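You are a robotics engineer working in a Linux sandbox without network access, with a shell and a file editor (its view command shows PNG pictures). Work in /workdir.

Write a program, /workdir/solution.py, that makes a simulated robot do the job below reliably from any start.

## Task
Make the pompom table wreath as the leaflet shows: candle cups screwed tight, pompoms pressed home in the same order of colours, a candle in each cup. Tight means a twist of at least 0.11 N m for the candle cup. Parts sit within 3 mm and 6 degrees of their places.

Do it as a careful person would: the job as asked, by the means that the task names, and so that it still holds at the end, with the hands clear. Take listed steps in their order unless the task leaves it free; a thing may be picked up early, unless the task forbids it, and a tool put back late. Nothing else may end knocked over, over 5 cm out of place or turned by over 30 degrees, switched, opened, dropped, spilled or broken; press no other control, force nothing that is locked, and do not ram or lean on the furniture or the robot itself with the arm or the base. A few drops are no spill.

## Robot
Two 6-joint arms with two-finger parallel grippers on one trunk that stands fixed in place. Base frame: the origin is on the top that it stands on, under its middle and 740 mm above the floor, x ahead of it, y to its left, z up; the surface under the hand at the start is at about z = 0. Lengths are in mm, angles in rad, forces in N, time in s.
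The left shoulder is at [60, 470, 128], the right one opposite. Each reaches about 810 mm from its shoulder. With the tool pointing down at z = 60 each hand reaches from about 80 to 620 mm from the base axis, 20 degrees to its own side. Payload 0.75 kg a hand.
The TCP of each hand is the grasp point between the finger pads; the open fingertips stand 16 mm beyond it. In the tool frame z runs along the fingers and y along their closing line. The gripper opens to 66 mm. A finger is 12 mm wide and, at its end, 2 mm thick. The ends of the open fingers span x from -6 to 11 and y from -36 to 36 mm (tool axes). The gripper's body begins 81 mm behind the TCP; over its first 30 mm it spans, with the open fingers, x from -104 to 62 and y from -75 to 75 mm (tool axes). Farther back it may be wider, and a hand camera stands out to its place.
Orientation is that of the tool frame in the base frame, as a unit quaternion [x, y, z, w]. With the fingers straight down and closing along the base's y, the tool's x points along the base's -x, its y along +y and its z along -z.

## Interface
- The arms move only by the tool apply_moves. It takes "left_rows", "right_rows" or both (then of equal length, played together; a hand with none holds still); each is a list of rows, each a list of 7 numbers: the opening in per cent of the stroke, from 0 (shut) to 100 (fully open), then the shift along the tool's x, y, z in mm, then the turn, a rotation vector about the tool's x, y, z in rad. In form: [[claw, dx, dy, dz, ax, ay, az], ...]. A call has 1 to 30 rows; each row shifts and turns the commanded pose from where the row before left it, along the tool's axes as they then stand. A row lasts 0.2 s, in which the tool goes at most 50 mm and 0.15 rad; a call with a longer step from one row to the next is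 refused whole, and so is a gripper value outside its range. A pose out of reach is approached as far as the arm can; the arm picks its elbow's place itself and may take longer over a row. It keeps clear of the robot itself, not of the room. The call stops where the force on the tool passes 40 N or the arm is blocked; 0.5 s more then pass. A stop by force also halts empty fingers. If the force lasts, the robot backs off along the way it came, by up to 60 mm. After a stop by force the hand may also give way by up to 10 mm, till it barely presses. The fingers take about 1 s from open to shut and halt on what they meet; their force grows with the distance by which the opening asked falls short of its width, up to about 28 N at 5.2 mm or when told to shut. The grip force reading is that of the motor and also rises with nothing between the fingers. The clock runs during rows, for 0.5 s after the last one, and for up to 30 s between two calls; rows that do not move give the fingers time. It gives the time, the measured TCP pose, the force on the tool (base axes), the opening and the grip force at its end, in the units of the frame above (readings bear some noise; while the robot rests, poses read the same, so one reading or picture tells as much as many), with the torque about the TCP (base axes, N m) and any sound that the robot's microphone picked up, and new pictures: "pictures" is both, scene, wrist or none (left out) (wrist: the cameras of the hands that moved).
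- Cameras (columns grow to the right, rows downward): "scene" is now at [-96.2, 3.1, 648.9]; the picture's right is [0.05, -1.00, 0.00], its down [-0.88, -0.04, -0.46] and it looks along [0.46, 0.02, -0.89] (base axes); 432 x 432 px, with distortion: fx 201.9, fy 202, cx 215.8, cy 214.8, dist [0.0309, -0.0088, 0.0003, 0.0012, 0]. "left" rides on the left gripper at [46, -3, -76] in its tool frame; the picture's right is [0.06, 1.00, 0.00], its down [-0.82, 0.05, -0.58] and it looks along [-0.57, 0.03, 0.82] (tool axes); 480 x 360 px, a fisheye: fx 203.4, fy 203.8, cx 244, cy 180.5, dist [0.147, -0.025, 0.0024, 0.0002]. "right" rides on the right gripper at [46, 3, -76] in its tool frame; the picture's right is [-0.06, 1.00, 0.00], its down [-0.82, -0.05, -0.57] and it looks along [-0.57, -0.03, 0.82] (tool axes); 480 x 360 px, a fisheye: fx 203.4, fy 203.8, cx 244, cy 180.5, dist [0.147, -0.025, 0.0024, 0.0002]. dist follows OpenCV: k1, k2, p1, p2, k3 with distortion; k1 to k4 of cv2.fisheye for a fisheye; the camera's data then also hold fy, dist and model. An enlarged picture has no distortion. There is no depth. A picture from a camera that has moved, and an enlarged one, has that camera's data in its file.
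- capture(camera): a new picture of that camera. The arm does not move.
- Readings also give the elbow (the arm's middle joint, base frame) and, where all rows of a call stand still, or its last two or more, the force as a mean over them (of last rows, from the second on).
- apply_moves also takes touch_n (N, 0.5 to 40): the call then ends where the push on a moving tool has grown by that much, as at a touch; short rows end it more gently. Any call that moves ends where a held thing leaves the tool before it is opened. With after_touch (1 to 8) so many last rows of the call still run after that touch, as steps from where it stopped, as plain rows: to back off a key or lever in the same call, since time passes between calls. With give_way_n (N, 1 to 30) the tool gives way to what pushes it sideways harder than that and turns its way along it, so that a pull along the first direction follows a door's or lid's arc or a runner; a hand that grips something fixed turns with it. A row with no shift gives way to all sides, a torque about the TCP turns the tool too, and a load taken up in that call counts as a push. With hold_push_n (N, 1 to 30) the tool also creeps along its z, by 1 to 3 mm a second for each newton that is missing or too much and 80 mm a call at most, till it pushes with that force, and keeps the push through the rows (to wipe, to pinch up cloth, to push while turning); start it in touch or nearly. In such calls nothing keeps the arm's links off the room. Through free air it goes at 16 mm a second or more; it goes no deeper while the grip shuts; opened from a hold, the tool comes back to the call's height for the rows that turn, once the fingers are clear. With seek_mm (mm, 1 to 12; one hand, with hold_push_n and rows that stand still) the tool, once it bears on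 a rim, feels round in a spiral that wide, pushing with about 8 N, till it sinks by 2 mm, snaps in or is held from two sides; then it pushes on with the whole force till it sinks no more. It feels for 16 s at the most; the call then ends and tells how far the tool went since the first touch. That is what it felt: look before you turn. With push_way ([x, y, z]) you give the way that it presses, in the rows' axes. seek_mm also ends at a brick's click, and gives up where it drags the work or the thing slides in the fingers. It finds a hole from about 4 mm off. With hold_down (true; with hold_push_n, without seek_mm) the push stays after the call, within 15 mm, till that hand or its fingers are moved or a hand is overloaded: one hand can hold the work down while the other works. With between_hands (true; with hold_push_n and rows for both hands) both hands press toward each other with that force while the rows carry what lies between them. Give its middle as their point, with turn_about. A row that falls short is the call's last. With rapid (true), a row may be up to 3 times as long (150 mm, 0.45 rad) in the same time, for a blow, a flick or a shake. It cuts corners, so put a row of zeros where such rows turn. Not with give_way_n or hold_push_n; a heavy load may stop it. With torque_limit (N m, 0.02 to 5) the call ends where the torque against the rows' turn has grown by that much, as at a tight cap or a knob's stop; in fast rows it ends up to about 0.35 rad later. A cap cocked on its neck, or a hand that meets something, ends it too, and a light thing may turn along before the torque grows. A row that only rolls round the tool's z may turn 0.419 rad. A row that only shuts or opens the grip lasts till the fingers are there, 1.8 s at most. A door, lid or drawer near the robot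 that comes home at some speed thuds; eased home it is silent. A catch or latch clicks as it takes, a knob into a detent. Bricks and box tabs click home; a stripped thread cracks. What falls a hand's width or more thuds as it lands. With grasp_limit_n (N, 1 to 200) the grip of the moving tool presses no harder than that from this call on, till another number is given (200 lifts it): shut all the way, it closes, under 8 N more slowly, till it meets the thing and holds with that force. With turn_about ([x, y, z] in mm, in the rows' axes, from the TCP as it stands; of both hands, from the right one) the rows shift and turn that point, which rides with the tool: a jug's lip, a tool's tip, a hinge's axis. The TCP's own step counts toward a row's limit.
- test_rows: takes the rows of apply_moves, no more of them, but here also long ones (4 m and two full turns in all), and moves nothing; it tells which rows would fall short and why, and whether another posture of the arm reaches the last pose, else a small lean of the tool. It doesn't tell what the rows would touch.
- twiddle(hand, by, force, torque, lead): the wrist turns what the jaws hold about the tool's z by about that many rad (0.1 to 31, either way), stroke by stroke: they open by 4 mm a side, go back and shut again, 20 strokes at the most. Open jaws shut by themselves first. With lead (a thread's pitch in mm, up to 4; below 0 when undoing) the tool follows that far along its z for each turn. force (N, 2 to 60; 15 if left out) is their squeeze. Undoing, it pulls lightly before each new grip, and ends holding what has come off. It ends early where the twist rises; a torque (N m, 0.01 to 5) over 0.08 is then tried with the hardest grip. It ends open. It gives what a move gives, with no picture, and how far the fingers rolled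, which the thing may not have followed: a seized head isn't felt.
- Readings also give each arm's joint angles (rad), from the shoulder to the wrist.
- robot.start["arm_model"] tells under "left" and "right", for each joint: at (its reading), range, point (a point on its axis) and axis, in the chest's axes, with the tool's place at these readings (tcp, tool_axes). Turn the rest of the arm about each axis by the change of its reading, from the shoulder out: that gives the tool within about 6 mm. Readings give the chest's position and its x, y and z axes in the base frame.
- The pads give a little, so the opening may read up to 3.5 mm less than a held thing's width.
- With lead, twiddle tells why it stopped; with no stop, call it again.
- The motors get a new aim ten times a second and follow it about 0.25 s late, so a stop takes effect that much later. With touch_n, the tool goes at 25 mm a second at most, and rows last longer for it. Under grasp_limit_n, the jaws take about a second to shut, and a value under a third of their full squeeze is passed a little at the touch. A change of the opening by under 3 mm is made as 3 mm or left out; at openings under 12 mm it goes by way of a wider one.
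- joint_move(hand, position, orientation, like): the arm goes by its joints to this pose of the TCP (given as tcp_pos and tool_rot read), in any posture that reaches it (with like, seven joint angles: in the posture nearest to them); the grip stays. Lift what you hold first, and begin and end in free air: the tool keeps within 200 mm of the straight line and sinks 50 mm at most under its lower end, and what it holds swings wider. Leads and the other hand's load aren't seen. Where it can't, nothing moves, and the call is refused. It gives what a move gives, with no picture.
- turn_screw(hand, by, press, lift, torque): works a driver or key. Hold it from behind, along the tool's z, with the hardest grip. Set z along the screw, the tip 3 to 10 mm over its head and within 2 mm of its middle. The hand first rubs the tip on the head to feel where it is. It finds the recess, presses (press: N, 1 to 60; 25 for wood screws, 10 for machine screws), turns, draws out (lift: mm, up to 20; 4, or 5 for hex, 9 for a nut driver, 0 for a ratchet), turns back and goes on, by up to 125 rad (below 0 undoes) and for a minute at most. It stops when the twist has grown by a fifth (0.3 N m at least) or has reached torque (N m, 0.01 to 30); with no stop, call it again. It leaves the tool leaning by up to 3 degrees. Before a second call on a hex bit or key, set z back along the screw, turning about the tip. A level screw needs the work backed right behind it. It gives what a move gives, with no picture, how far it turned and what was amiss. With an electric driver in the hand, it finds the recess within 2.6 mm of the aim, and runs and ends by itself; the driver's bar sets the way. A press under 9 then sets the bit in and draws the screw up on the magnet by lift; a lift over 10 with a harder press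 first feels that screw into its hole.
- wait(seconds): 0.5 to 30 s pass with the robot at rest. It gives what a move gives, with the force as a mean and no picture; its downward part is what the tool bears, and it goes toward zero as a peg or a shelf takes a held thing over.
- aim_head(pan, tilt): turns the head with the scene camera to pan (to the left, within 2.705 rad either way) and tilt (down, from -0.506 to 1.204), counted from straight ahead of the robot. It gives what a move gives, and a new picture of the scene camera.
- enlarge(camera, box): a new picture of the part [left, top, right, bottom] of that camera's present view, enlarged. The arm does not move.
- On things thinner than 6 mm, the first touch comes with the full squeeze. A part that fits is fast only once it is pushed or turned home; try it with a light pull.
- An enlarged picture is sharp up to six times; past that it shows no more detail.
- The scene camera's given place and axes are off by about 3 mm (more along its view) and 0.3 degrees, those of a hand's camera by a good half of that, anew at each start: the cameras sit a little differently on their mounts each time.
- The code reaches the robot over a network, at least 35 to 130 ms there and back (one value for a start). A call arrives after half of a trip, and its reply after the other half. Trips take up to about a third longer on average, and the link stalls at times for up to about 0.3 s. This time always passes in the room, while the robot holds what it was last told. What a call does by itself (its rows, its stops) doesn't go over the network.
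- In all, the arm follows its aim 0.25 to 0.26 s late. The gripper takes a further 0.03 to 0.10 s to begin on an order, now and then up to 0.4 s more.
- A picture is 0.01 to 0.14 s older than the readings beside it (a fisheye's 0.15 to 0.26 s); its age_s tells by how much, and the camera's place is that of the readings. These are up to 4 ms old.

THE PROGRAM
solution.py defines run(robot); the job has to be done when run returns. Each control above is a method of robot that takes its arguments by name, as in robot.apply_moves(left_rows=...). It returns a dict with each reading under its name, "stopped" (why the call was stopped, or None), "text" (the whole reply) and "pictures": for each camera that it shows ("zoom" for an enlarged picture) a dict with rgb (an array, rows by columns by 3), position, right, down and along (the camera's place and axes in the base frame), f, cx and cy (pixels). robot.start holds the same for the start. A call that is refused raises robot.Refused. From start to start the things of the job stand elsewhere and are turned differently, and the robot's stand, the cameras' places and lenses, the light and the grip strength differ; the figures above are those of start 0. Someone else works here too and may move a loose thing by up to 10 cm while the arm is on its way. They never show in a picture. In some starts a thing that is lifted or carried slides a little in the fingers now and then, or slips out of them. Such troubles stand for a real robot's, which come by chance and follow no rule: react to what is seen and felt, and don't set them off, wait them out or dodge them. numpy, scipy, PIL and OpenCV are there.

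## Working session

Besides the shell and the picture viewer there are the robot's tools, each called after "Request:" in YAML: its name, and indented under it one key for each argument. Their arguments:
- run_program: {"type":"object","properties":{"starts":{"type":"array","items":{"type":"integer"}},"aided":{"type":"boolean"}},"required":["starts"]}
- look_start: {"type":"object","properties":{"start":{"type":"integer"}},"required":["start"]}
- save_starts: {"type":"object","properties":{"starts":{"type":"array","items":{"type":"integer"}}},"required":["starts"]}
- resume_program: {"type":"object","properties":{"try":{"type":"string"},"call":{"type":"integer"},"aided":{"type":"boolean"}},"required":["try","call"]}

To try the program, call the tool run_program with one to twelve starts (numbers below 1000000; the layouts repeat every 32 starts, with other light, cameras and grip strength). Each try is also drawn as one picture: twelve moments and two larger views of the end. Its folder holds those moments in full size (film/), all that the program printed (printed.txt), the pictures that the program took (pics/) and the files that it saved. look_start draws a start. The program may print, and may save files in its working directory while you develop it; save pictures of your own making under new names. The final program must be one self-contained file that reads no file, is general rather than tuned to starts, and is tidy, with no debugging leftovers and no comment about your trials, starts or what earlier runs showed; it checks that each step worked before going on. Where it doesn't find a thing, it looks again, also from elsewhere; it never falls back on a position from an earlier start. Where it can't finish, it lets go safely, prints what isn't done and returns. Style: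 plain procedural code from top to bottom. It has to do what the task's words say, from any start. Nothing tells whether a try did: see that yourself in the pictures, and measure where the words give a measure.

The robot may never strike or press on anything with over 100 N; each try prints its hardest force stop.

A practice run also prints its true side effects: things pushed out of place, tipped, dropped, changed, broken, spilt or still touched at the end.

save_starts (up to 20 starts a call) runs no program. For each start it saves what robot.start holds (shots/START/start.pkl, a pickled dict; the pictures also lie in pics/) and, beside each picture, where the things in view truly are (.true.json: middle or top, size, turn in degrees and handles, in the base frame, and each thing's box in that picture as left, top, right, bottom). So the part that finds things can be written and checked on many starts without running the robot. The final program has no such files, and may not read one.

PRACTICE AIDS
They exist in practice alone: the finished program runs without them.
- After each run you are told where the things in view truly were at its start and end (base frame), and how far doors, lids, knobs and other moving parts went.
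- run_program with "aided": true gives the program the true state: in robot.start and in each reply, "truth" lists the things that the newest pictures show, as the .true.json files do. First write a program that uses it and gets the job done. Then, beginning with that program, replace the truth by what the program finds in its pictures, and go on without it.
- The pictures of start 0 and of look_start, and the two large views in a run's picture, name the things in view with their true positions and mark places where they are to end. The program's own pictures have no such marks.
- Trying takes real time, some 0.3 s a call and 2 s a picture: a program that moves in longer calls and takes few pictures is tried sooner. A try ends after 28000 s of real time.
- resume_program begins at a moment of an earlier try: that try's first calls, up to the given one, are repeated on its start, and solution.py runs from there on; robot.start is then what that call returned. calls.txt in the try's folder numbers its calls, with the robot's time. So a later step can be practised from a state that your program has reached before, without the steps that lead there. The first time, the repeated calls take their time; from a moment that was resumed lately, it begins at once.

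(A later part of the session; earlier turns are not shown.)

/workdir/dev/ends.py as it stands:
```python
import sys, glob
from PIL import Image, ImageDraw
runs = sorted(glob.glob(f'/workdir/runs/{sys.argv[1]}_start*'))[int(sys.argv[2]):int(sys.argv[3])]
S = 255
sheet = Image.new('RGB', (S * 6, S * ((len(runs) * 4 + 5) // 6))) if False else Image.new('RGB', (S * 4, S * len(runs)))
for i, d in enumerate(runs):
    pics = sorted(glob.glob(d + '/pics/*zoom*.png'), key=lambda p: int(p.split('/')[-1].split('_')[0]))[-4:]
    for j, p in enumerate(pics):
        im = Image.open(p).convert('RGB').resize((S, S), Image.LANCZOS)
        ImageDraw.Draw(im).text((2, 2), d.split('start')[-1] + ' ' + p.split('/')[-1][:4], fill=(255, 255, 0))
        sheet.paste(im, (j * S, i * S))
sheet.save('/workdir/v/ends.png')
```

Request:
run_program:
  starts: [2043,2044,2045,2046,2047,2048,2049,2050,2051,2052,2053,2066]
  aided: false

```text
start 2043: the program ran to its end; ended at 1415 s after 958 calls; force stops 0; side effects: none; picture: runs/036_start2043/film.png
truly, at the start (base frame, mm): battery candle middle [294.0, 385.0, 72.0], turned -90.0 degrees; battery candle middle [394.0, 385.0, 72.0], turned -90.0 degrees; battery candle middle [294.0, -345.0, 72.0], turned -90.0 degrees; battery candle middle [394.0, -345.0, 72.0], turned -90.0 degrees; candle cup middle [364.0, 444.0, 25.0], turned -164.0 degrees; candle cup middle [504.0, 225.0, 25.0], turned -90.0 degrees; candle cup middle [504.0, -185.0, 25.0], turned -90.0 degrees; candle cup middle [603.0, -234.0, 16.0], turned 90.0 degrees; wreath pompom middle [271.0, 332.0, 35.0], turned 85.0 degrees; wreath pompom middle [423.0, -401.0, 31.0], turned 95.0 degrees; wreath pompom middle [263.0, 186.0, 30.0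], turned -28.0 degrees; wreath pompom middle [344.0, -185.0, 42.0], turned -90.0 degrees; wreath pompom middle [419.0, 225.0, 42.0], turned -90.0 degrees; wreath pompom middle [272.0, -519.0, 18.0], turned 121.0 degrees; wreath pompom middle [551.0, 293.0, 31.0], turned 14.0 degrees; wreath pompom middle [269.0, -185.0, 42.0], turned -90.0 degrees
truly, at the end (base frame, mm): battery candle middle [295.0, 101.0, 105.0], turned -173.0 degrees; battery candle middle [462.0, 102.0, 105.0], turned -105.0 degrees; battery candle middle [463.0, -65.0, 105.0], turned 12.0 degrees; battery candle middle [297.0, -66.0, 105.0], turned -54.0 degrees; candle cup middle [295.0, 101.0, 47.0], turned 94.0 degrees; candle cup middle [462.0, 102.0, 47.0], turned -89.0 degrees; candle cup middle [297.0, -66.0, 47.0], turned -60.0 degrees; candle cup middle [463.0, -65.0, 47.0], turned -116.0 degrees; wreath pompom middle [270.0, 63.0, 46.0], turned 42.0 degrees; wreath pompom middle [489.0, -26.0, 46.0], turned -10.0 degrees; wreath pompom middle [424.0, 128.0, 46.0], turned 163.0 degrees; wreath pompom middle [335.0, -91.0, 46.0], turned -69.0 degrees; wreath pompom middle [379.0, 136.0, 46.0], turned -106.0 degrees; wreath pompom middle [261.0, 17.0, 46.0], turned 125.0 degrees; wreath pompom middle [497.0, 19.0, 46.0], turned 52.0 degrees; wreath pompom middle [380.0, -100.0, 46.0], turned 168.0 degrees
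Taking stock again: the silver part isn't where it was seen
The wreath is done.

start 2044: the program ran to its end; ended at 1217 s after 786 calls; force stops 0; side effects: none; picture: runs/036_start2044/film.png
truly, at the start (base frame, mm): battery candle middle [294.0, 385.0, 72.0], turned -90.0 degrees; battery candle middle [394.0, 385.0, 72.0], turned -90.0 degrees; battery candle middle [294.0, -345.0, 72.0], turned -90.0 degrees; battery candle middle [394.0, -345.0, 72.0], turned -90.0 degrees; candle cup middle [451.0, 368.0, 25.0], turned 177.0 degrees; candle cup middle [504.0, 225.0, 25.0], turned -90.0 degrees; candle cup middle [483.0, -191.0, 25.0], turned 106.0 degrees; candle cup middle [552.0, -251.0, 25.0], turned 143.0 degrees; wreath pompom middle [221.0, 403.0, 30.0], turned -94.0 degrees; wreath pompom middle [269.0, -260.0, 42.0], turned -90.0 degrees; wreath pompom middle [234.0, 207.0, 30.0], turned -42.0 degrees; wreath pompom middle [344.0, -185.0, 42.0], turned -90.0 degrees; wreath pompom middle [458.0, 202.0, 34.0], turned -17.0 degrees; wreath pompom middle [467.0, -397.0, 31.0], turned -163.0 degrees; wreath pompom middle [208.0, 316.0, 31.0], turned 79.0 degrees; wreath pompom middle [269.0, -185.0, 42.0], turned -90.0 degrees
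truly, at the end (base frame, mm): battery candle middle [297.0, 102.0, 105.0], turned -174.0 degrees; battery candle middle [464.0, 104.0, 105.0], turned -105.0 degrees; battery candle middle [466.0, -63.0, 105.0], turned -118.0 degrees; battery candle middle [299.0, -65.0, 105.0], turned -30.0 degrees; candle cup middle [297.0, 102.0, 47.0], turned 164.0 degrees; candle cup middle [464.0, 104.0, 47.0], turned -84.0 degrees; candle cup middle [466.0, -63.0, 47.0], turned 143.0 degrees; candle cup middle [299.0, -65.0, 47.0], turned -178.0 degrees; wreath pompom middle [272.0, 63.0, 46.0], turned -154.0 degrees; wreath pompom middle [491.0, -24.0, 46.0], turned 6.0 degrees; wreath pompom middle [425.0, 129.0, 46.0], turned 91.0 degrees; wreath pompom middle [337.0, -90.0, 46.0], turned -104.0 degrees; wreath pompom middle [499.0, 21.0, 46.0], turned 129.0 degrees; wreath pompom middle [263.0, 18.0, 46.0], turned 138.0 degrees; wreath pompom middle [380.0, 138.0, 46.0], turned 99.0 degrees; wreath pompom middle [383.0, -98.0, 46.0], turned -54.0 degrees
The wreath is done.

start 2045: the program ran to its end; ended at 1345 s after 841 calls; force stops 0; side effects: none; picture: runs/036_start2045/film.png
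truly, at the start (base frame, mm): battery candle middle [294.0, 385.0, 72.0], turned -90.0 degrees; battery candle middle [394.0, 385.0, 72.0], turned -90.0 degrees; battery candle middle [294.0, -345.0, 72.0], turned -90.0 degrees; battery candle middle [394.0, -345.0, 72.0], turned -90.0 degrees; candle cup middle [533.0, 393.0, 25.0], turned -84.0 degrees; candle cup middle [504.0, 225.0, 25.0], turned -90.0 degrees; candle cup middle [523.0, -163.0, 25.0], turned -11.0 degrees; candle cup middle [559.0, -229.0, 25.0], turned -180.0 degrees; wreath pompom middle [221.0, 361.0, 31.0], turned -170.0 degrees; wreath pompom middle [228.0, -403.0, 31.0], turned -144.0 degrees; wreath pompom middle [269.0, 225.0, 42.0], turned -90.0 degrees; wreath pompom middle [344.0, -185.0, 42.0], turned -90.0 degrees; wreath pompom middle [419.0, 225.0, 42.0], turned -90.0 degrees; wreath pompom middle [369.0, -417.0, 31.0], turned 162.0 degrees; wreath pompom middle [508.0, 365.0, 31.0], turned -1.0 degrees; wreath pompom middle [215.0, -182.0, 31.0], turned -162.0 degrees
truly, at the end (base frame, mm): battery candle middle [299.0, 103.0, 105.0], turned -91.0 degrees; battery candle middle [466.0, 98.0, 105.0], turned -107.0 degrees; battery candle middle [461.0, -70.0, 105.0], turned -105.0 degrees; battery candle middle [294.0, -64.0, 105.0], turned -47.0 degrees; candle cup middle [299.0, 102.0, 47.0], turned -147.0 degrees; candle cup middle [466.0, 97.0, 47.0], turned -84.0 degrees; candle cup middle [461.0, -69.0, 47.0], turned 62.0 degrees; candle cup middle [294.0, -64.0, 47.0], turned -141.0 degrees; wreath pompom middle [273.0, 65.0, 46.0], turned 138.0 degrees; wreath pompom middle [488.0, -32.0, 46.0], turned -141.0 degrees; wreath pompom middle [429.0, 124.0, 46.0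], turned -100.0 degrees; wreath pompom middle [332.0, -91.0, 46.0], turned -75.0 degrees; wreath pompom middle [384.0, 134.0, 46.0], turned -26.0 degrees; wreath pompom middle [498.0, 13.0, 46.0], turned 160.0 degrees; wreath pompom middle [262.0, 20.0, 46.0], turned 108.0 degrees; wreath pompom middle [377.0, -101.0, 46.0], turned 130.0 degrees
The wreath is done.

start 2046: the program ran to its end; ended at 1342 s after 849 calls; force stops 0; side effects: none; picture: runs/036_start2046/film.png
truly, at the start (base frame, mm): battery candle middle [294.0, 385.0, 72.0], turned -90.0 degrees; battery candle middle [394.0, 385.0, 72.0], turned -90.0 degrees; battery candle middle [294.0, -345.0, 72.0], turned -90.0 degrees; battery candle middle [394.0, -345.0, 72.0], turned -90.0 degrees; candle cup middle [337.0, 453.0, 25.0], turned 150.0 degrees; candle cup middle [476.0, 220.0, 25.0], turned -21.0 degrees; candle cup middle [504.0, -185.0, 25.0], turned -90.0 degrees; candle cup middle [512.0, -242.0, 25.0], turned 58.0 degrees; wreath pompom middle [144.0, 274.0, 18.0], turned 78.0 degrees; wreath pompom middle [251.0, -388.0, 30.0], turned 96.0 degrees; wreath pompom middle [269.0, 225.0, 42.0], turned -90.0 degrees; wreath pompom middle [344.0, -185.0, 42.0], turned -90.0 degrees; wreath pompom middle [419.0, 225.0, 42.0], turned -90.0 degrees; wreath pompom middle [338.0, -292.0, 35.0], turned -126.0 degrees; wreath pompom middle [464.0, 333.0, 31.0], turned 57.0 degrees; wreath pompom middle [223.0, -173.0, 31.0], turned 30.0 degrees
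truly, at the end (base frame, mm): battery candle middle [301.0, 104.0, 105.0], turned -166.0 degrees; battery candle middle [468.0, 102.0, 105.0], turned -99.0 degrees; battery candle middle [465.0, -66.0, 105.0], turned -114.0 degrees; battery candle middle [298.0, -63.0, 105.0], turned -43.0 degrees; candle cup middle [301.0, 104.0, 47.0], turned 167.0 degrees; candle cup middle [468.0, 101.0, 47.0], turned -22.0 degrees; candle cup middle [465.0, -66.0, 47.0], turned -71.0 degrees; candle cup middle [298.0, -63.0, 47.0], turned 94.0 degrees; wreath pompom middle [275.0, 66.0, 46.0], turned 27.0 degrees; wreath pompom middle [491.0, -28.0, 46.0], turned -158.0 degrees; wreath pompom middle [430.0, 128.0, 46.0], turned 0.0 degrees; wreath pompom middle [336.0, -89.0, 46.0], turned -101.0 degrees; wreath pompom middle [385.0, 137.0, 46.0], turned -109.0 degrees; wreath pompom middle [501.0, 17.0, 46.0], turned -122.0 degrees; wreath pompom middle [265.0, 21.0, 46.0], turned 9.0 degrees; wreath pompom middle [381.0, -99.0, 46.0], turned 164.0 degrees
The wreath is done.

start 2047: the program ran to its end; ended at 1309 s after 881 calls; force stops 0; side effects: none; picture: runs/036_start2047/film.png
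truly, at the start (base frame, mm): battery candle middle [294.0, 385.0, 72.0], turned -90.0 degrees; battery candle middle [394.0, 385.0, 72.0], turned -90.0 degrees; battery candle middle [294.0, -345.0, 72.0], turned -90.0 degrees; battery candle middle [394.0, -345.0, 72.0], turned -90.0 degrees; candle cup middle [448.0, 395.0, 25.0], turned -63.0 degrees; candle cup middle [504.0, 225.0, 25.0], turned -90.0 degrees; candle cup middle [490.0, -199.0, 25.0], turned 2.0 degrees; candle cup middle [508.0, -334.0, 25.0], turned -179.0 degrees; wreath pompom middle [288.0, 336.0, 33.0], turned -68.0 degrees; wreath pompom middle [283.0, -299.0, 36.0], turned 56.0 degrees; wreath pompom middle [166.0, 222.0, 30.0], turned -179.0 degrees; wreath pompom middle [344.0, -185.0, 42.0], turned -90.0 degrees; wreath pompom middle [419.0, 225.0, 42.0], turned -90.0 degrees; wreath pompom middle [419.0, -260.0, 42.0], turned -90.0 degrees; wreath pompom middle [427.0, 544.0, 25.0], turned -52.0 degrees; wreath pompom middle [269.0, -185.0, 42.0], turned -90.0 degrees
truly, at the end (base frame, mm): battery candle middle [299.0, 106.0, 105.0], turned -91.0 degrees; battery candle middle [466.0, 105.0, 105.0], turned -105.0 degrees; battery candle middle [466.0, -61.0, 105.0], turned 30.0 degrees; battery candle middle [299.0, -62.0, 105.0], turned -52.0 degrees; candle cup middle [299.0, 106.0, 47.0], turned -90.0 degrees; candle cup middle [466.0, 105.0, 47.0], turned -91.0 degrees; candle cup middle [466.0, -62.0, 47.0], turned 44.0 degrees; candle cup middle [299.0, -61.0, 47.0], turned -131.0 degrees; wreath pompom middle [428.0, 131.0, 46.0], turned 120.0 degrees; wreath pompom middle [491.0, -23.0, 46.0], turned 81.0 degrees; wreath pompom middle [274.0, 67.0, 46.0], turned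 -56.0 degrees; wreath pompom middle [337.0, -87.0, 46.0], turned -86.0 degrees; wreath pompom middle [383.0, 140.0, 46.0], turned -24.0 degrees; wreath pompom middle [264.0, 22.0, 46.0], turned 74.0 degrees; wreath pompom middle [500.0, 22.0, 46.0], turned 12.0 degrees; wreath pompom middle [382.0, -96.0, 46.0], turned -90.0 degrees
Taking stock again: the green part isn't where it was seen
The wreath is done.

start 2048: the program ran to its end; ended at 1283 s after 805 calls; force stops 0; side effects: none; picture: runs/036_start2048/film.png
truly, at the start (base frame, mm): battery candle middle [294.0, 385.0, 72.0], turned -90.0 degrees; battery candle middle [394.0, 385.0, 72.0], turned -90.0 degrees; battery candle middle [294.0, -345.0, 72.0], turned -90.0 degrees; battery candle middle [394.0, -345.0, 72.0], turned -90.0 degrees; candle cup middle [373.0, 494.0, 16.0], turned -5.0 degrees; candle cup middle [504.0, 225.0, 25.0], turned -90.0 degrees; candle cup middle [506.0, -170.0, 25.0], turned 99.0 degrees; candle cup middle [529.0, -314.0, 25.0], turned 125.0 degrees; wreath pompom middle [511.0, 353.0, 30.0], turned 43.0 degrees; wreath pompom middle [339.0, -399.0, 30.0], turned 43.0 degrees; wreath pompom middle [269.0, 225.0, 42.0], turned -90.0 degrees; wreath pompom middle [344.0, -185.0, 42.0], turned -90.0 degrees; wreath pompom middle [419.0, 225.0, 42.0], turned -90.0 degrees; wreath pompom middle [479.0, 426.0, 30.0], turned -120.0 degrees; wreath pompom middle [269.0, -185.0, 42.0], turned -90.0 degrees; wreath pompom middle [232.0, -270.0, 30.0], turned -114.0 degrees
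truly, at the end (base frame, mm): battery candle middle [299.0, 105.0, 105.0], turned -91.0 degrees; battery candle middle [465.0, 103.0, 105.0], turned -108.0 degrees; battery candle middle [463.0, -64.0, 105.0], turned 30.0 degrees; battery candle middle [297.0, -62.0, 105.0], turned -53.0 degrees; candle cup middle [299.0, 105.0, 47.0], turned 169.0 degrees; candle cup middle [466.0, 103.0, 47.0], turned -94.0 degrees; candle cup middle [464.0, -64.0, 47.0], turned 151.0 degrees; candle cup middle [297.0, -62.0, 47.0], turned 161.0 degrees; wreath pompom middle [273.0, 67.0, 46.0], turned 56.0 degrees; wreath pompom middle [490.0, -26.0, 46.0], turned -118.0 degrees; wreath pompom middle [428.0, 129.0, 46.0], turned -99.0 degrees; wreath pompom middle [335.0, -88.0, 46.0], turned -109.0 degrees; wreath pompom middle [383.0, 138.0, 46.0], turned -22.0 degrees; wreath pompom middle [499.0, 19.0, 46.0], turned -120.0 degrees; wreath pompom middle [263.0, 22.0, 46.0], turned 26.0 degrees; wreath pompom middle [380.0, -98.0, 46.0], turned -102.0 degrees
The wreath is done.

start 2049: the program ran to its end; ended at 1250 s after 827 calls; force stops 0; side effects: none; picture: runs/036_start2049/film.png
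truly, at the start (base frame, mm): battery candle middle [294.0, 385.0, 72.0], turned -90.0 degrees; battery candle middle [394.0, 385.0, 72.0], turned -90.0 degrees; battery candle middle [294.0, -345.0, 72.0], turned -90.0 degrees; battery candle middle [394.0, -345.0, 72.0], turned -90.0 degrees; candle cup middle [488.0, 429.0, 25.0], turned 118.0 degrees; candle cup middle [504.0, 225.0, 25.0], turned -90.0 degrees; candle cup middle [499.0, -163.0, 25.0], turned 173.0 degrees; candle cup middle [541.0, -254.0, 25.0], turned 81.0 degrees; wreath pompom middle [208.0, 360.0, 31.0], turned -79.0 degrees; wreath pompom middle [129.0, -243.0, 18.0], turned -57.0 degrees; wreath pompom middle [233.0, 210.0, 30.0], turned -60.0 degrees; wreath pompom middle [344.0, -185.0, 42.0], turned -90.0 degrees; wreath pompom middle [419.0, 225.0, 42.0], turned -90.0 degrees; wreath pompom middle [481.0, -343.0, 31.0], turned -138.0 degrees; wreath pompom middle [482.0, 307.0, 31.0], turned 178.0 degrees; wreath pompom middle [120.0, -145.0, 18.0], turned 63.0 degrees
truly, at the end (base frame, mm): battery candle middle [298.0, 104.0, 105.0], turned -91.0 degrees; battery candle middle [465.0, 104.0, 105.0], turned -107.0 degrees; battery candle middle [465.0, -64.0, 105.0], turned 45.0 degrees; battery candle middle [298.0, -63.0, 105.0], turned -52.0 degrees; candle cup middle [465.0, 103.0, 47.0], turned 100.0 degrees; candle cup middle [298.0, 104.0, 47.0], turned -106.0 degrees; candle cup middle [465.0, -63.0, 47.0], turned -176.0 degrees; candle cup middle [298.0, -63.0, 47.0], turned 125.0 degrees; wreath pompom middle [427.0, 129.0, 46.0], turned -142.0 degrees; wreath pompom middle [336.0, -89.0, 46.0], turned -42.0 degrees; wreath pompom middle [273.0, 65.0, 46.0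], turned -175.0 degrees; wreath pompom middle [491.0, -25.0, 46.0], turned -122.0 degrees; wreath pompom middle [382.0, 138.0, 46.0], turned -23.0 degrees; wreath pompom middle [500.0, 20.0, 46.0], turned -156.0 degrees; wreath pompom middle [264.0, 20.0, 46.0], turned 18.0 degrees; wreath pompom middle [382.0, -98.0, 46.0], turned 100.0 degrees
The wreath is done.

start 2050: the program ran to its end; ended at 1473 s after 983 calls; force stops 0; side effects: none; picture: runs/036_start2050/film.png
truly, at the start (base frame, mm): battery candle middle [294.0, 385.0, 72.0], turned -90.0 degrees; battery candle middle [394.0, 385.0, 72.0], turned -90.0 degrees; battery candle middle [294.0, -345.0, 72.0], turned -90.0 degrees; battery candle middle [394.0, -345.0, 72.0], turned -90.0 degrees; candle cup middle [497.0, 425.0, 25.0], turned 32.0 degrees; candle cup middle [479.0, 218.0, 25.0], turned 129.0 degrees; candle cup middle [504.0, -185.0, 25.0], turned -90.0 degrees; candle cup middle [495.0, -357.0, 25.0], turned 157.0 degrees; wreath pompom middle [198.0, 302.0, 24.0], turned 162.0 degrees; wreath pompom middle [481.0, -267.0, 30.0], turned 63.0 degrees; wreath pompom middle [276.0, 202.0, 42.0], turned -178.0 degrees; wreath pompom middle [344.0, -185.0, 42.0], turned -90.0 degrees; wreath pompom middle [419.0, 225.0, 42.0], turned -90.0 degrees; wreath pompom middle [419.0, -260.0, 42.0], turned -90.0 degrees; wreath pompom middle [470.0, 298.0, 30.0], turned 73.0 degrees; wreath pompom middle [229.0, -177.0, 30.0], turned 19.0 degrees
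truly, at the end (base frame, mm): battery candle middle [298.0, 109.0, 105.0], turned -176.0 degrees; battery candle middle [465.0, 105.0, 105.0], turned -178.0 degrees; battery candle middle [460.0, -62.0, 105.0], turned 37.0 degrees; battery candle middle [293.0, -57.0, 105.0], turned -45.0 degrees; candle cup middle [465.0, 104.0, 47.0], turned 7.0 degrees; candle cup middle [298.0, 109.0, 47.0], turned 97.0 degrees; candle cup middle [460.0, -62.0, 47.0], turned -48.0 degrees; candle cup middle [293.0, -57.0, 47.0], turned -158.0 degrees; wreath pompom middle [272.0, 72.0, 46.0], turned -5.0 degrees; wreath pompom middle [487.0, -25.0, 46.0], turned -153.0 degrees; wreath pompom middle [428.0, 131.0, 46.0], turned -179.0 degrees; wreath pompom middle [331.0, -84.0, 46.0], turned -100.0 degrees; wreath pompom middle [383.0, 141.0, 46.0], turned -10.0 degrees; wreath pompom middle [376.0, -94.0, 46.0], turned -70.0 degrees; wreath pompom middle [261.0, 27.0, 46.0], turned 169.0 degrees; wreath pompom middle [497.0, 20.0, 46.0], turned -113.0 degrees
Taking stock again: the candle part isn't where it was seen
The wreath is done.

start 2051: the program ran to its end; ended at 1380 s after 903 calls; force stops 0; side effects: none; picture: runs/036_start2051/film.png
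truly, at the start (base frame, mm): battery candle middle [294.0, 335.0, 72.0], turned -90.0 degrees; battery candle middle [394.0, 335.0, 72.0], turned -90.0 degrees; battery candle middle [294.0, -395.0, 72.0], turned -90.0 degrees; battery candle middle [394.0, -395.0, 72.0], turned -90.0 degrees; candle cup middle [451.0, 328.0, 25.0], turned 106.0 degrees; candle cup middle [514.0, 147.0, 25.0], turned -124.0 degrees; candle cup middle [504.0, -235.0, 25.0], turned -90.0 degrees; candle cup middle [533.0, -330.0, 25.0], turned 142.0 degrees; wreath pompom middle [526.0, 288.0, 31.0], turned -137.0 degrees; wreath pompom middle [262.0, -445.0, 31.0], turned 1.0 degrees; wreath pompom middle [228.0, 153.0, 30.0], turned 19.0 degrees; wreath pompom middle [344.0, -235.0, 42.0], turned -90.0 degrees; wreath pompom middle [419.0, 175.0, 42.0], turned -90.0 degrees; wreath pompom middle [338.0, -348.0, 35.0], turned 166.0 degrees; wreath pompom middle [419.0, 250.0, 42.0], turned -90.0 degrees; wreath pompom middle [233.0, -238.0, 30.0], turned -35.0 degrees
truly, at the end (base frame, mm): battery candle middle [289.0, 51.0, 105.0], turned -136.0 degrees; battery candle middle [456.0, 56.0, 105.0], turned -99.0 degrees; battery candle middle [461.0, -111.0, 105.0], turned 54.0 degrees; battery candle middle [294.0, -115.0, 105.0], turned -52.0 degrees; candle cup middle [289.0, 52.0, 47.0], turned 76.0 degrees; candle cup middle [456.0, 56.0, 47.0], turned -114.0 degrees; candle cup middle [294.0, -115.0, 47.0], turned -54.0 degrees; candle cup middle [461.0, -111.0, 47.0], turned 164.0 degrees; wreath pompom middle [417.0, 81.0, 46.0], turned 141.0 degrees; wreath pompom middle [485.0, -72.0, 46.0], turned -147.0 degrees; wreath pompom middle [265.0, 13.0, 46.0], turned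 31.0 degrees; wreath pompom middle [333.0, -140.0, 46.0], turned -92.0 degrees; wreath pompom middle [372.0, 88.0, 46.0], turned -12.0 degrees; wreath pompom middle [378.0, -147.0, 46.0], turned 32.0 degrees; wreath pompom middle [257.0, -33.0, 46.0], turned 138.0 degrees; wreath pompom middle [493.0, -26.0, 46.0], turned -118.0 degrees
Taking stock again: the silver part isn't where it was seen
The wreath is done.

start 2052: the program ran to its end; ended at 1226 s after 797 calls; force stops 0; side effects: none; picture: runs/036_start2052/film.png
truly, at the start (base frame, mm): battery candle middle [294.0, 385.0, 72.0], turned -90.0 degrees; battery candle middle [394.0, 385.0, 72.0], turned -90.0 degrees; battery candle middle [294.0, -345.0, 72.0], turned -90.0 degrees; battery candle middle [394.0, -345.0, 72.0], turned -90.0 degrees; candle cup middle [527.0, 332.0, 25.0], turned 66.0 degrees; candle cup middle [509.0, 234.0, 25.0], turned -47.0 degrees; candle cup middle [485.0, -194.0, 25.0], turned -58.0 degrees; candle cup middle [561.0, -343.0, 25.0], turned -121.0 degrees; wreath pompom middle [479.0, 407.0, 30.0], turned 84.0 degrees; wreath pompom middle [269.0, -260.0, 42.0], turned -90.0 degrees; wreath pompom middle [269.0, 225.0, 42.0], turned -90.0 degrees; wreath pompom middle [344.0, -185.0, 42.0], turned -90.0 degrees; wreath pompom middle [419.0, 225.0, 42.0], turned -90.0 degrees; wreath pompom middle [280.0, -402.0, 30.0], turned -148.0 degrees; wreath pompom middle [363.0, 522.0, 18.0], turned 171.0 degrees; wreath pompom middle [206.0, -143.0, 30.0], turned 126.0 degrees
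truly, at the end (base frame, mm): battery candle middle [299.0, 105.0, 105.0], turned -173.0 degrees; battery candle middle [465.0, 104.0, 105.0], turned -104.0 degrees; battery candle middle [465.0, -63.0, 105.0], turned -115.0 degrees; battery candle middle [298.0, -63.0, 105.0], turned -42.0 degrees; candle cup middle [299.0, 104.0, 47.0], turned 180.0 degrees; candle cup middle [465.0, 104.0, 47.0], turned -49.0 degrees; candle cup middle [298.0, -63.0, 47.0], turned -27.0 degrees; candle cup middle [465.0, -63.0, 47.0], turned -107.0 degrees; wreath pompom middle [427.0, 129.0, 46.0], turned 121.0 degrees; wreath pompom middle [491.0, -25.0, 46.0], turned -9.0 degrees; wreath pompom middle [273.0, 66.0, 46.0], turned -78.0 degrees; wreath pompom middle [336.0, -88.0, 46.0], turned -109.0 degrees; wreath pompom middle [264.0, 21.0, 46.0], turned 155.0 degrees; wreath pompom middle [500.0, 20.0, 46.0], turned -139.0 degrees; wreath pompom middle [382.0, 138.0, 46.0], turned 39.0 degrees; wreath pompom middle [381.0, -98.0, 46.0], turned -85.0 degrees
The wreath is done.

start 2053: the program ran to its end; ended at 1291 s after 867 calls; force stops 0; side effects: none; picture: runs/036_start2053/film.png
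truly, at the start (base frame, mm): battery candle middle [294.0, 385.0, 72.0], turned -90.0 degrees; battery candle middle [394.0, 385.0, 72.0], turned -90.0 degrees; battery candle middle [294.0, -345.0, 72.0], turned -90.0 degrees; battery candle middle [394.0, -345.0, 72.0], turned -90.0 degrees; candle cup middle [474.0, 438.0, 25.0], turned -1.0 degrees; candle cup middle [483.0, 204.0, 25.0], turned -103.0 degrees; candle cup middle [504.0, -185.0, 25.0], turned -90.0 degrees; candle cup middle [505.0, -370.0, 25.0], turned -23.0 degrees; wreath pompom middle [527.0, 280.0, 31.0], turned -173.0 degrees; wreath pompom middle [261.0, -413.0, 31.0], turned -45.0 degrees; wreath pompom middle [269.0, 225.0, 42.0], turned -90.0 degrees; wreath pompom middle [344.0, -185.0, 42.0], turned -90.0 degrees; wreath pompom middle [419.0, 225.0, 42.0], turned -90.0 degrees; wreath pompom middle [437.0, -489.0, 18.0], turned 147.0 degrees; wreath pompom middle [439.0, 354.0, 30.0], turned 169.0 degrees; wreath pompom middle [269.0, -185.0, 42.0], turned -90.0 degrees
truly, at the end (base frame, mm): battery candle middle [299.0, 106.0, 105.0], turned -162.0 degrees; battery candle middle [466.0, 104.0, 105.0], turned -106.0 degrees; battery candle middle [464.0, -63.0, 105.0], turned -114.0 degrees; battery candle middle [298.0, -61.0, 105.0], turned -42.0 degrees; candle cup middle [466.0, 104.0, 47.0], turned -17.0 degrees; candle cup middle [299.0, 106.0, 47.0], turned -133.0 degrees; candle cup middle [464.0, -63.0, 47.0], turned -44.0 degrees; candle cup middle [298.0, -61.0, 47.0], turned 24.0 degrees; wreath pompom middle [273.0, 68.0, 46.0], turned 27.0 degrees; wreath pompom middle [490.0, -25.0, 46.0], turned -110.0 degrees; wreath pompom middle [428.0, 130.0, 46.0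], turned -66.0 degrees; wreath pompom middle [336.0, -87.0, 46.0], turned -103.0 degrees; wreath pompom middle [383.0, 139.0, 46.0], turned -120.0 degrees; wreath pompom middle [381.0, -97.0, 46.0], turned 46.0 degrees; wreath pompom middle [500.0, 20.0, 46.0], turned 81.0 degrees; wreath pompom middle [264.0, 23.0, 46.0], turned 8.0 degrees
Taking stock again: stopped in row 6 (left hand): the held thing left the tool; the commanded pose is now the measured one
The wreath is done.

start 2066: the program ran to its end; ended at 1296 s after 829 calls; force stops 0; side effects: none; picture: runs/036_start2066/film.png
truly, at the start (base frame, mm): battery candle middle [294.0, 385.0, 72.0], turned -90.0 degrees; battery candle middle [394.0, 385.0, 72.0], turned -90.0 degrees; battery candle middle [294.0, -345.0, 72.0], turned -90.0 degrees; battery candle middle [394.0, -345.0, 72.0], turned -90.0 degrees; candle cup middle [533.0, 298.0, 25.0], turned 93.0 degrees; candle cup middle [482.0, 226.0, 25.0], turned 123.0 degrees; candle cup middle [522.0, -190.0, 25.0], turned 103.0 degrees; candle cup middle [530.0, -367.0, 25.0], turned -126.0 degrees; wreath pompom middle [237.0, 380.0, 30.0], turned -86.0 degrees; wreath pompom middle [428.0, -391.0, 30.0], turned -53.0 degrees; wreath pompom middle [269.0, 225.0, 42.0], turned -90.0 degrees; wreath pompom middle [344.0, -185.0, 42.0], turned -90.0 degrees; wreath pompom middle [419.0, 225.0, 42.0], turned -90.0 degrees; wreath pompom middle [419.0, -260.0, 42.0], turned -90.0 degrees; wreath pompom middle [419.0, 300.0, 42.0], turned -90.0 degrees; wreath pompom middle [269.0, -185.0, 42.0], turned -90.0 degrees
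truly, at the end (base frame, mm): battery candle middle [299.0, 104.0, 105.0], turned -165.0 degrees; battery candle middle [466.0, 102.0, 105.0], turned -107.0 degrees; battery candle middle [464.0, -65.0, 105.0], turned -114.0 degrees; battery candle middle [298.0, -63.0, 105.0], turned -43.0 degrees; candle cup middle [299.0, 103.0, 47.0], turned -144.0 degrees; candle cup middle [466.0, 102.0, 47.0], turned 125.0 degrees; candle cup middle [298.0, -63.0, 47.0], turned 132.0 degrees; candle cup middle [465.0, -65.0, 47.0], turned -105.0 degrees; wreath pompom middle [273.0, 65.0, 46.0], turned 19.0 degrees; wreath pompom middle [490.0, -27.0, 46.0], turned -128.0 degrees; wreath pompom middle [428.0, 128.0, 46.0], turned -65.0 degrees; wreath pompom middle [336.0, -89.0, 46.0], turned -104.0 degrees; wreath pompom middle [383.0, 137.0, 46.0], turned -24.0 degrees; wreath pompom middle [264.0, 20.0, 46.0], turned 72.0 degrees; wreath pompom middle [500.0, 19.0, 46.0], turned 178.0 degrees; wreath pompom middle [381.0, -99.0, 46.0], turned -56.0 degrees
Taking stock again: the grip missed the cup part
The wreath is done.
```

```bash
cd /workdir && cmp solution.py final_v6.py && echo same && python dev/ends.py 036 0 6 && cp v/ends.png v/ends_a.png && python dev/ends.py 036 6 12 && cp v/ends.png v/ends_b.png && ls runs | grep ^036 && wc -l solution.py
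```

```text
same
036_start2043
036_start2044
036_start2045
036_start2046
036_start2047
036_start2048
036_start2049
036_start2050
036_start2051
036_start2052
036_start2053
036_start2066
2238 solution.py
```

View /workdir/v/ends_a.png

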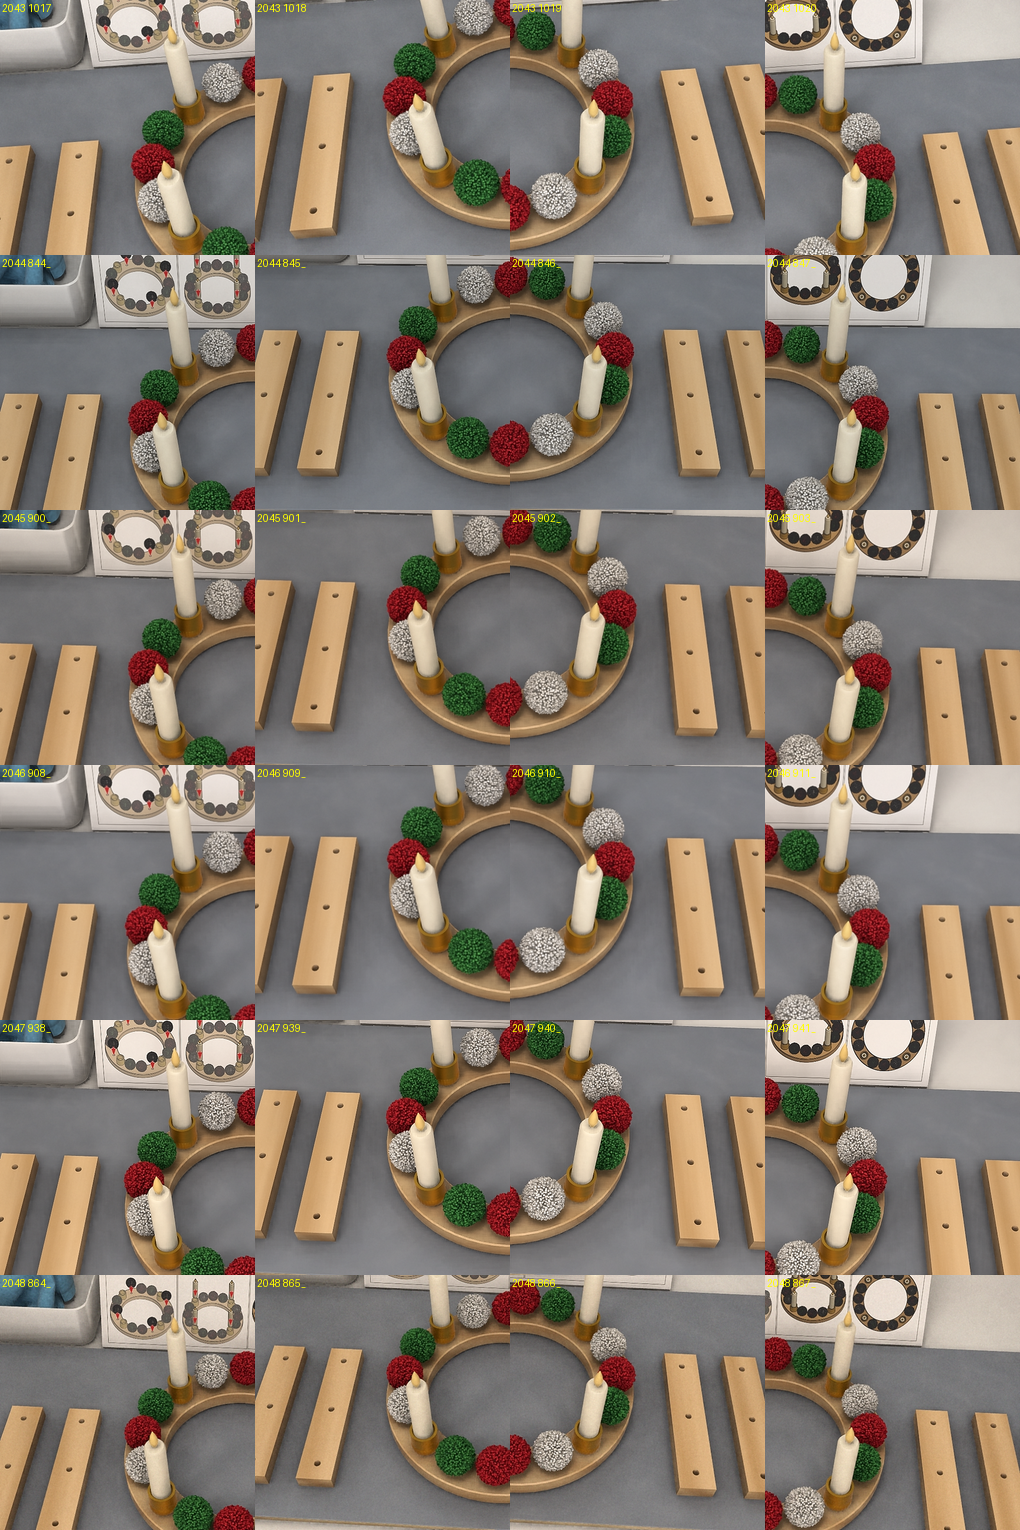

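View /workdir/v/ends_b.png

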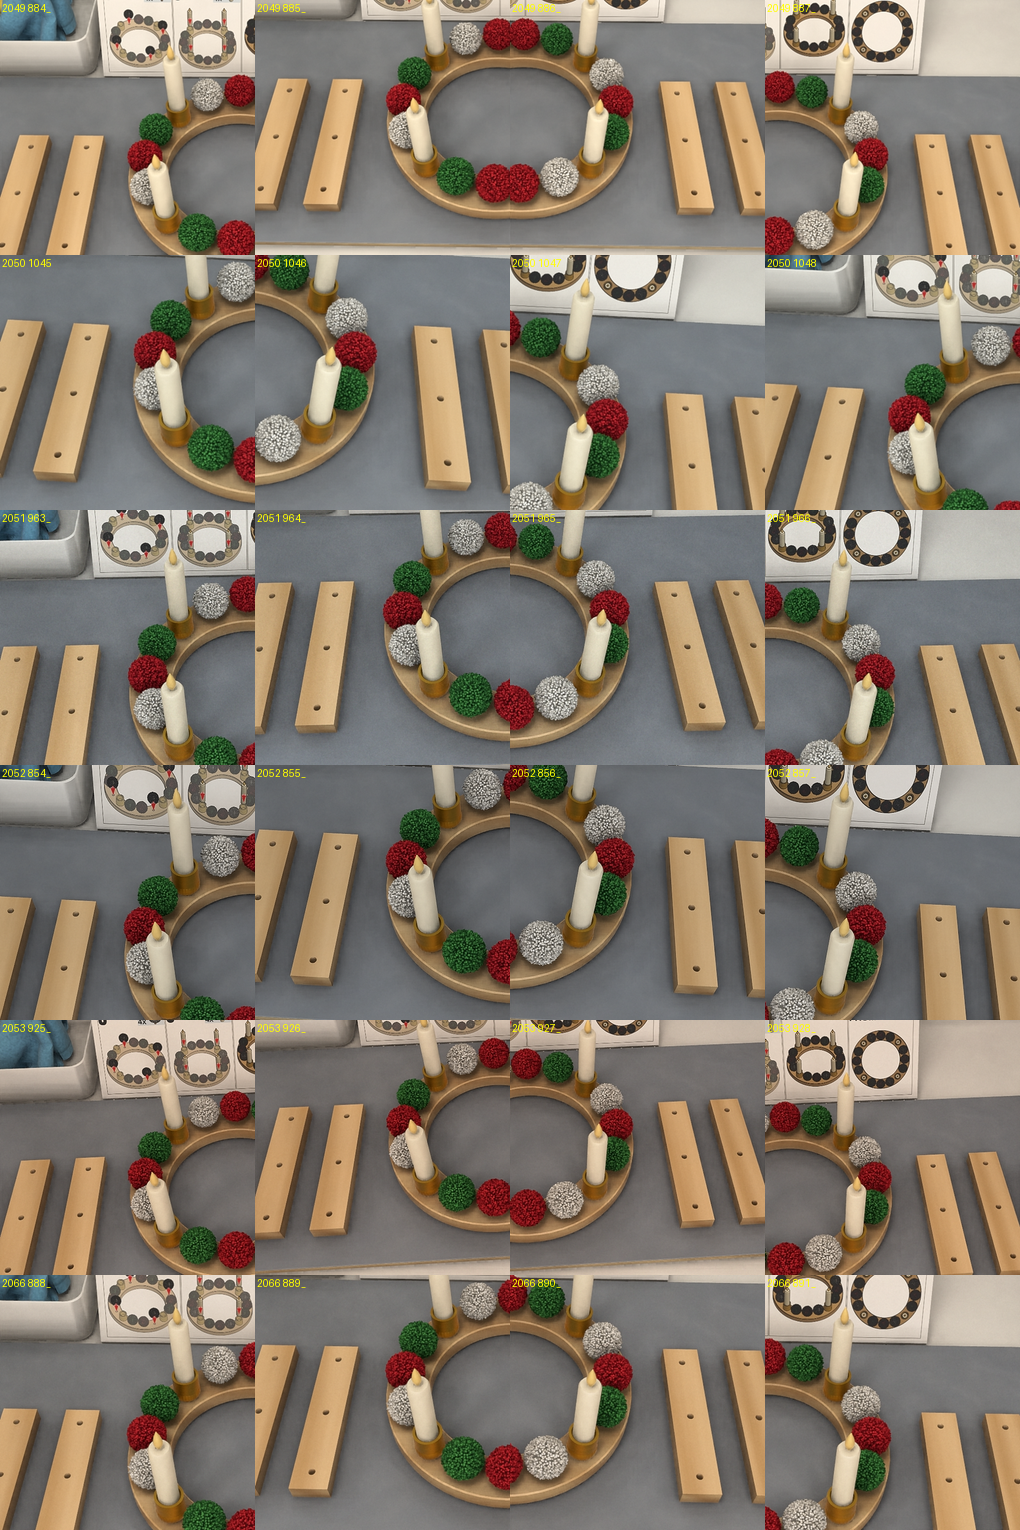

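```bash
cd /workdir && python -m py_compile solution.py && echo compiled; grep -nE "open\(|pickle|imread|imwrite|np\.load|np\.save|truth|dbg|debug|TODO|start [0-9]+|trial" solution.py | head; grep -nE "^import|^from" solution.py; for d in runs/036_*; do echo "== $d"; cat $d/printed.txt | head -20; done
```

```text
compiled
8:from types import SimpleNamespace
10:import cv2
11:import numpy as np
12:from scipy.linalg import block_diag
13:from scipy.spatial.transform import Rotation
== runs/036_start2043
Taking stock again: the silver part isn't where it was seen
The wreath is done.
== runs/036_start2044
The wreath is done.
== runs/036_start2045
The wreath is done.
== runs/036_start2046
The wreath is done.
== runs/036_start2047
Taking stock again: the green part isn't where it was seen
The wreath is done.
== runs/036_start2048
The wreath is done.
== runs/036_start2049
The wreath is done.
== runs/036_start2050
Taking stock again: the candle part isn't where it was seen
The wreath is done.
== runs/036_start2051
Taking stock again: the silver part isn't where it was seen
The wreath is done.
== runs/036_start2052
The wreath is done.
== runs/036_start2053
Taking stock again: stopped in row 6 (left hand): the held thing left the tool; the commanded pose is now the measured one
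The wreath is done.
== runs/036_start2066
Taking stock again: the grip missed the cup part
The wreath is done.
```

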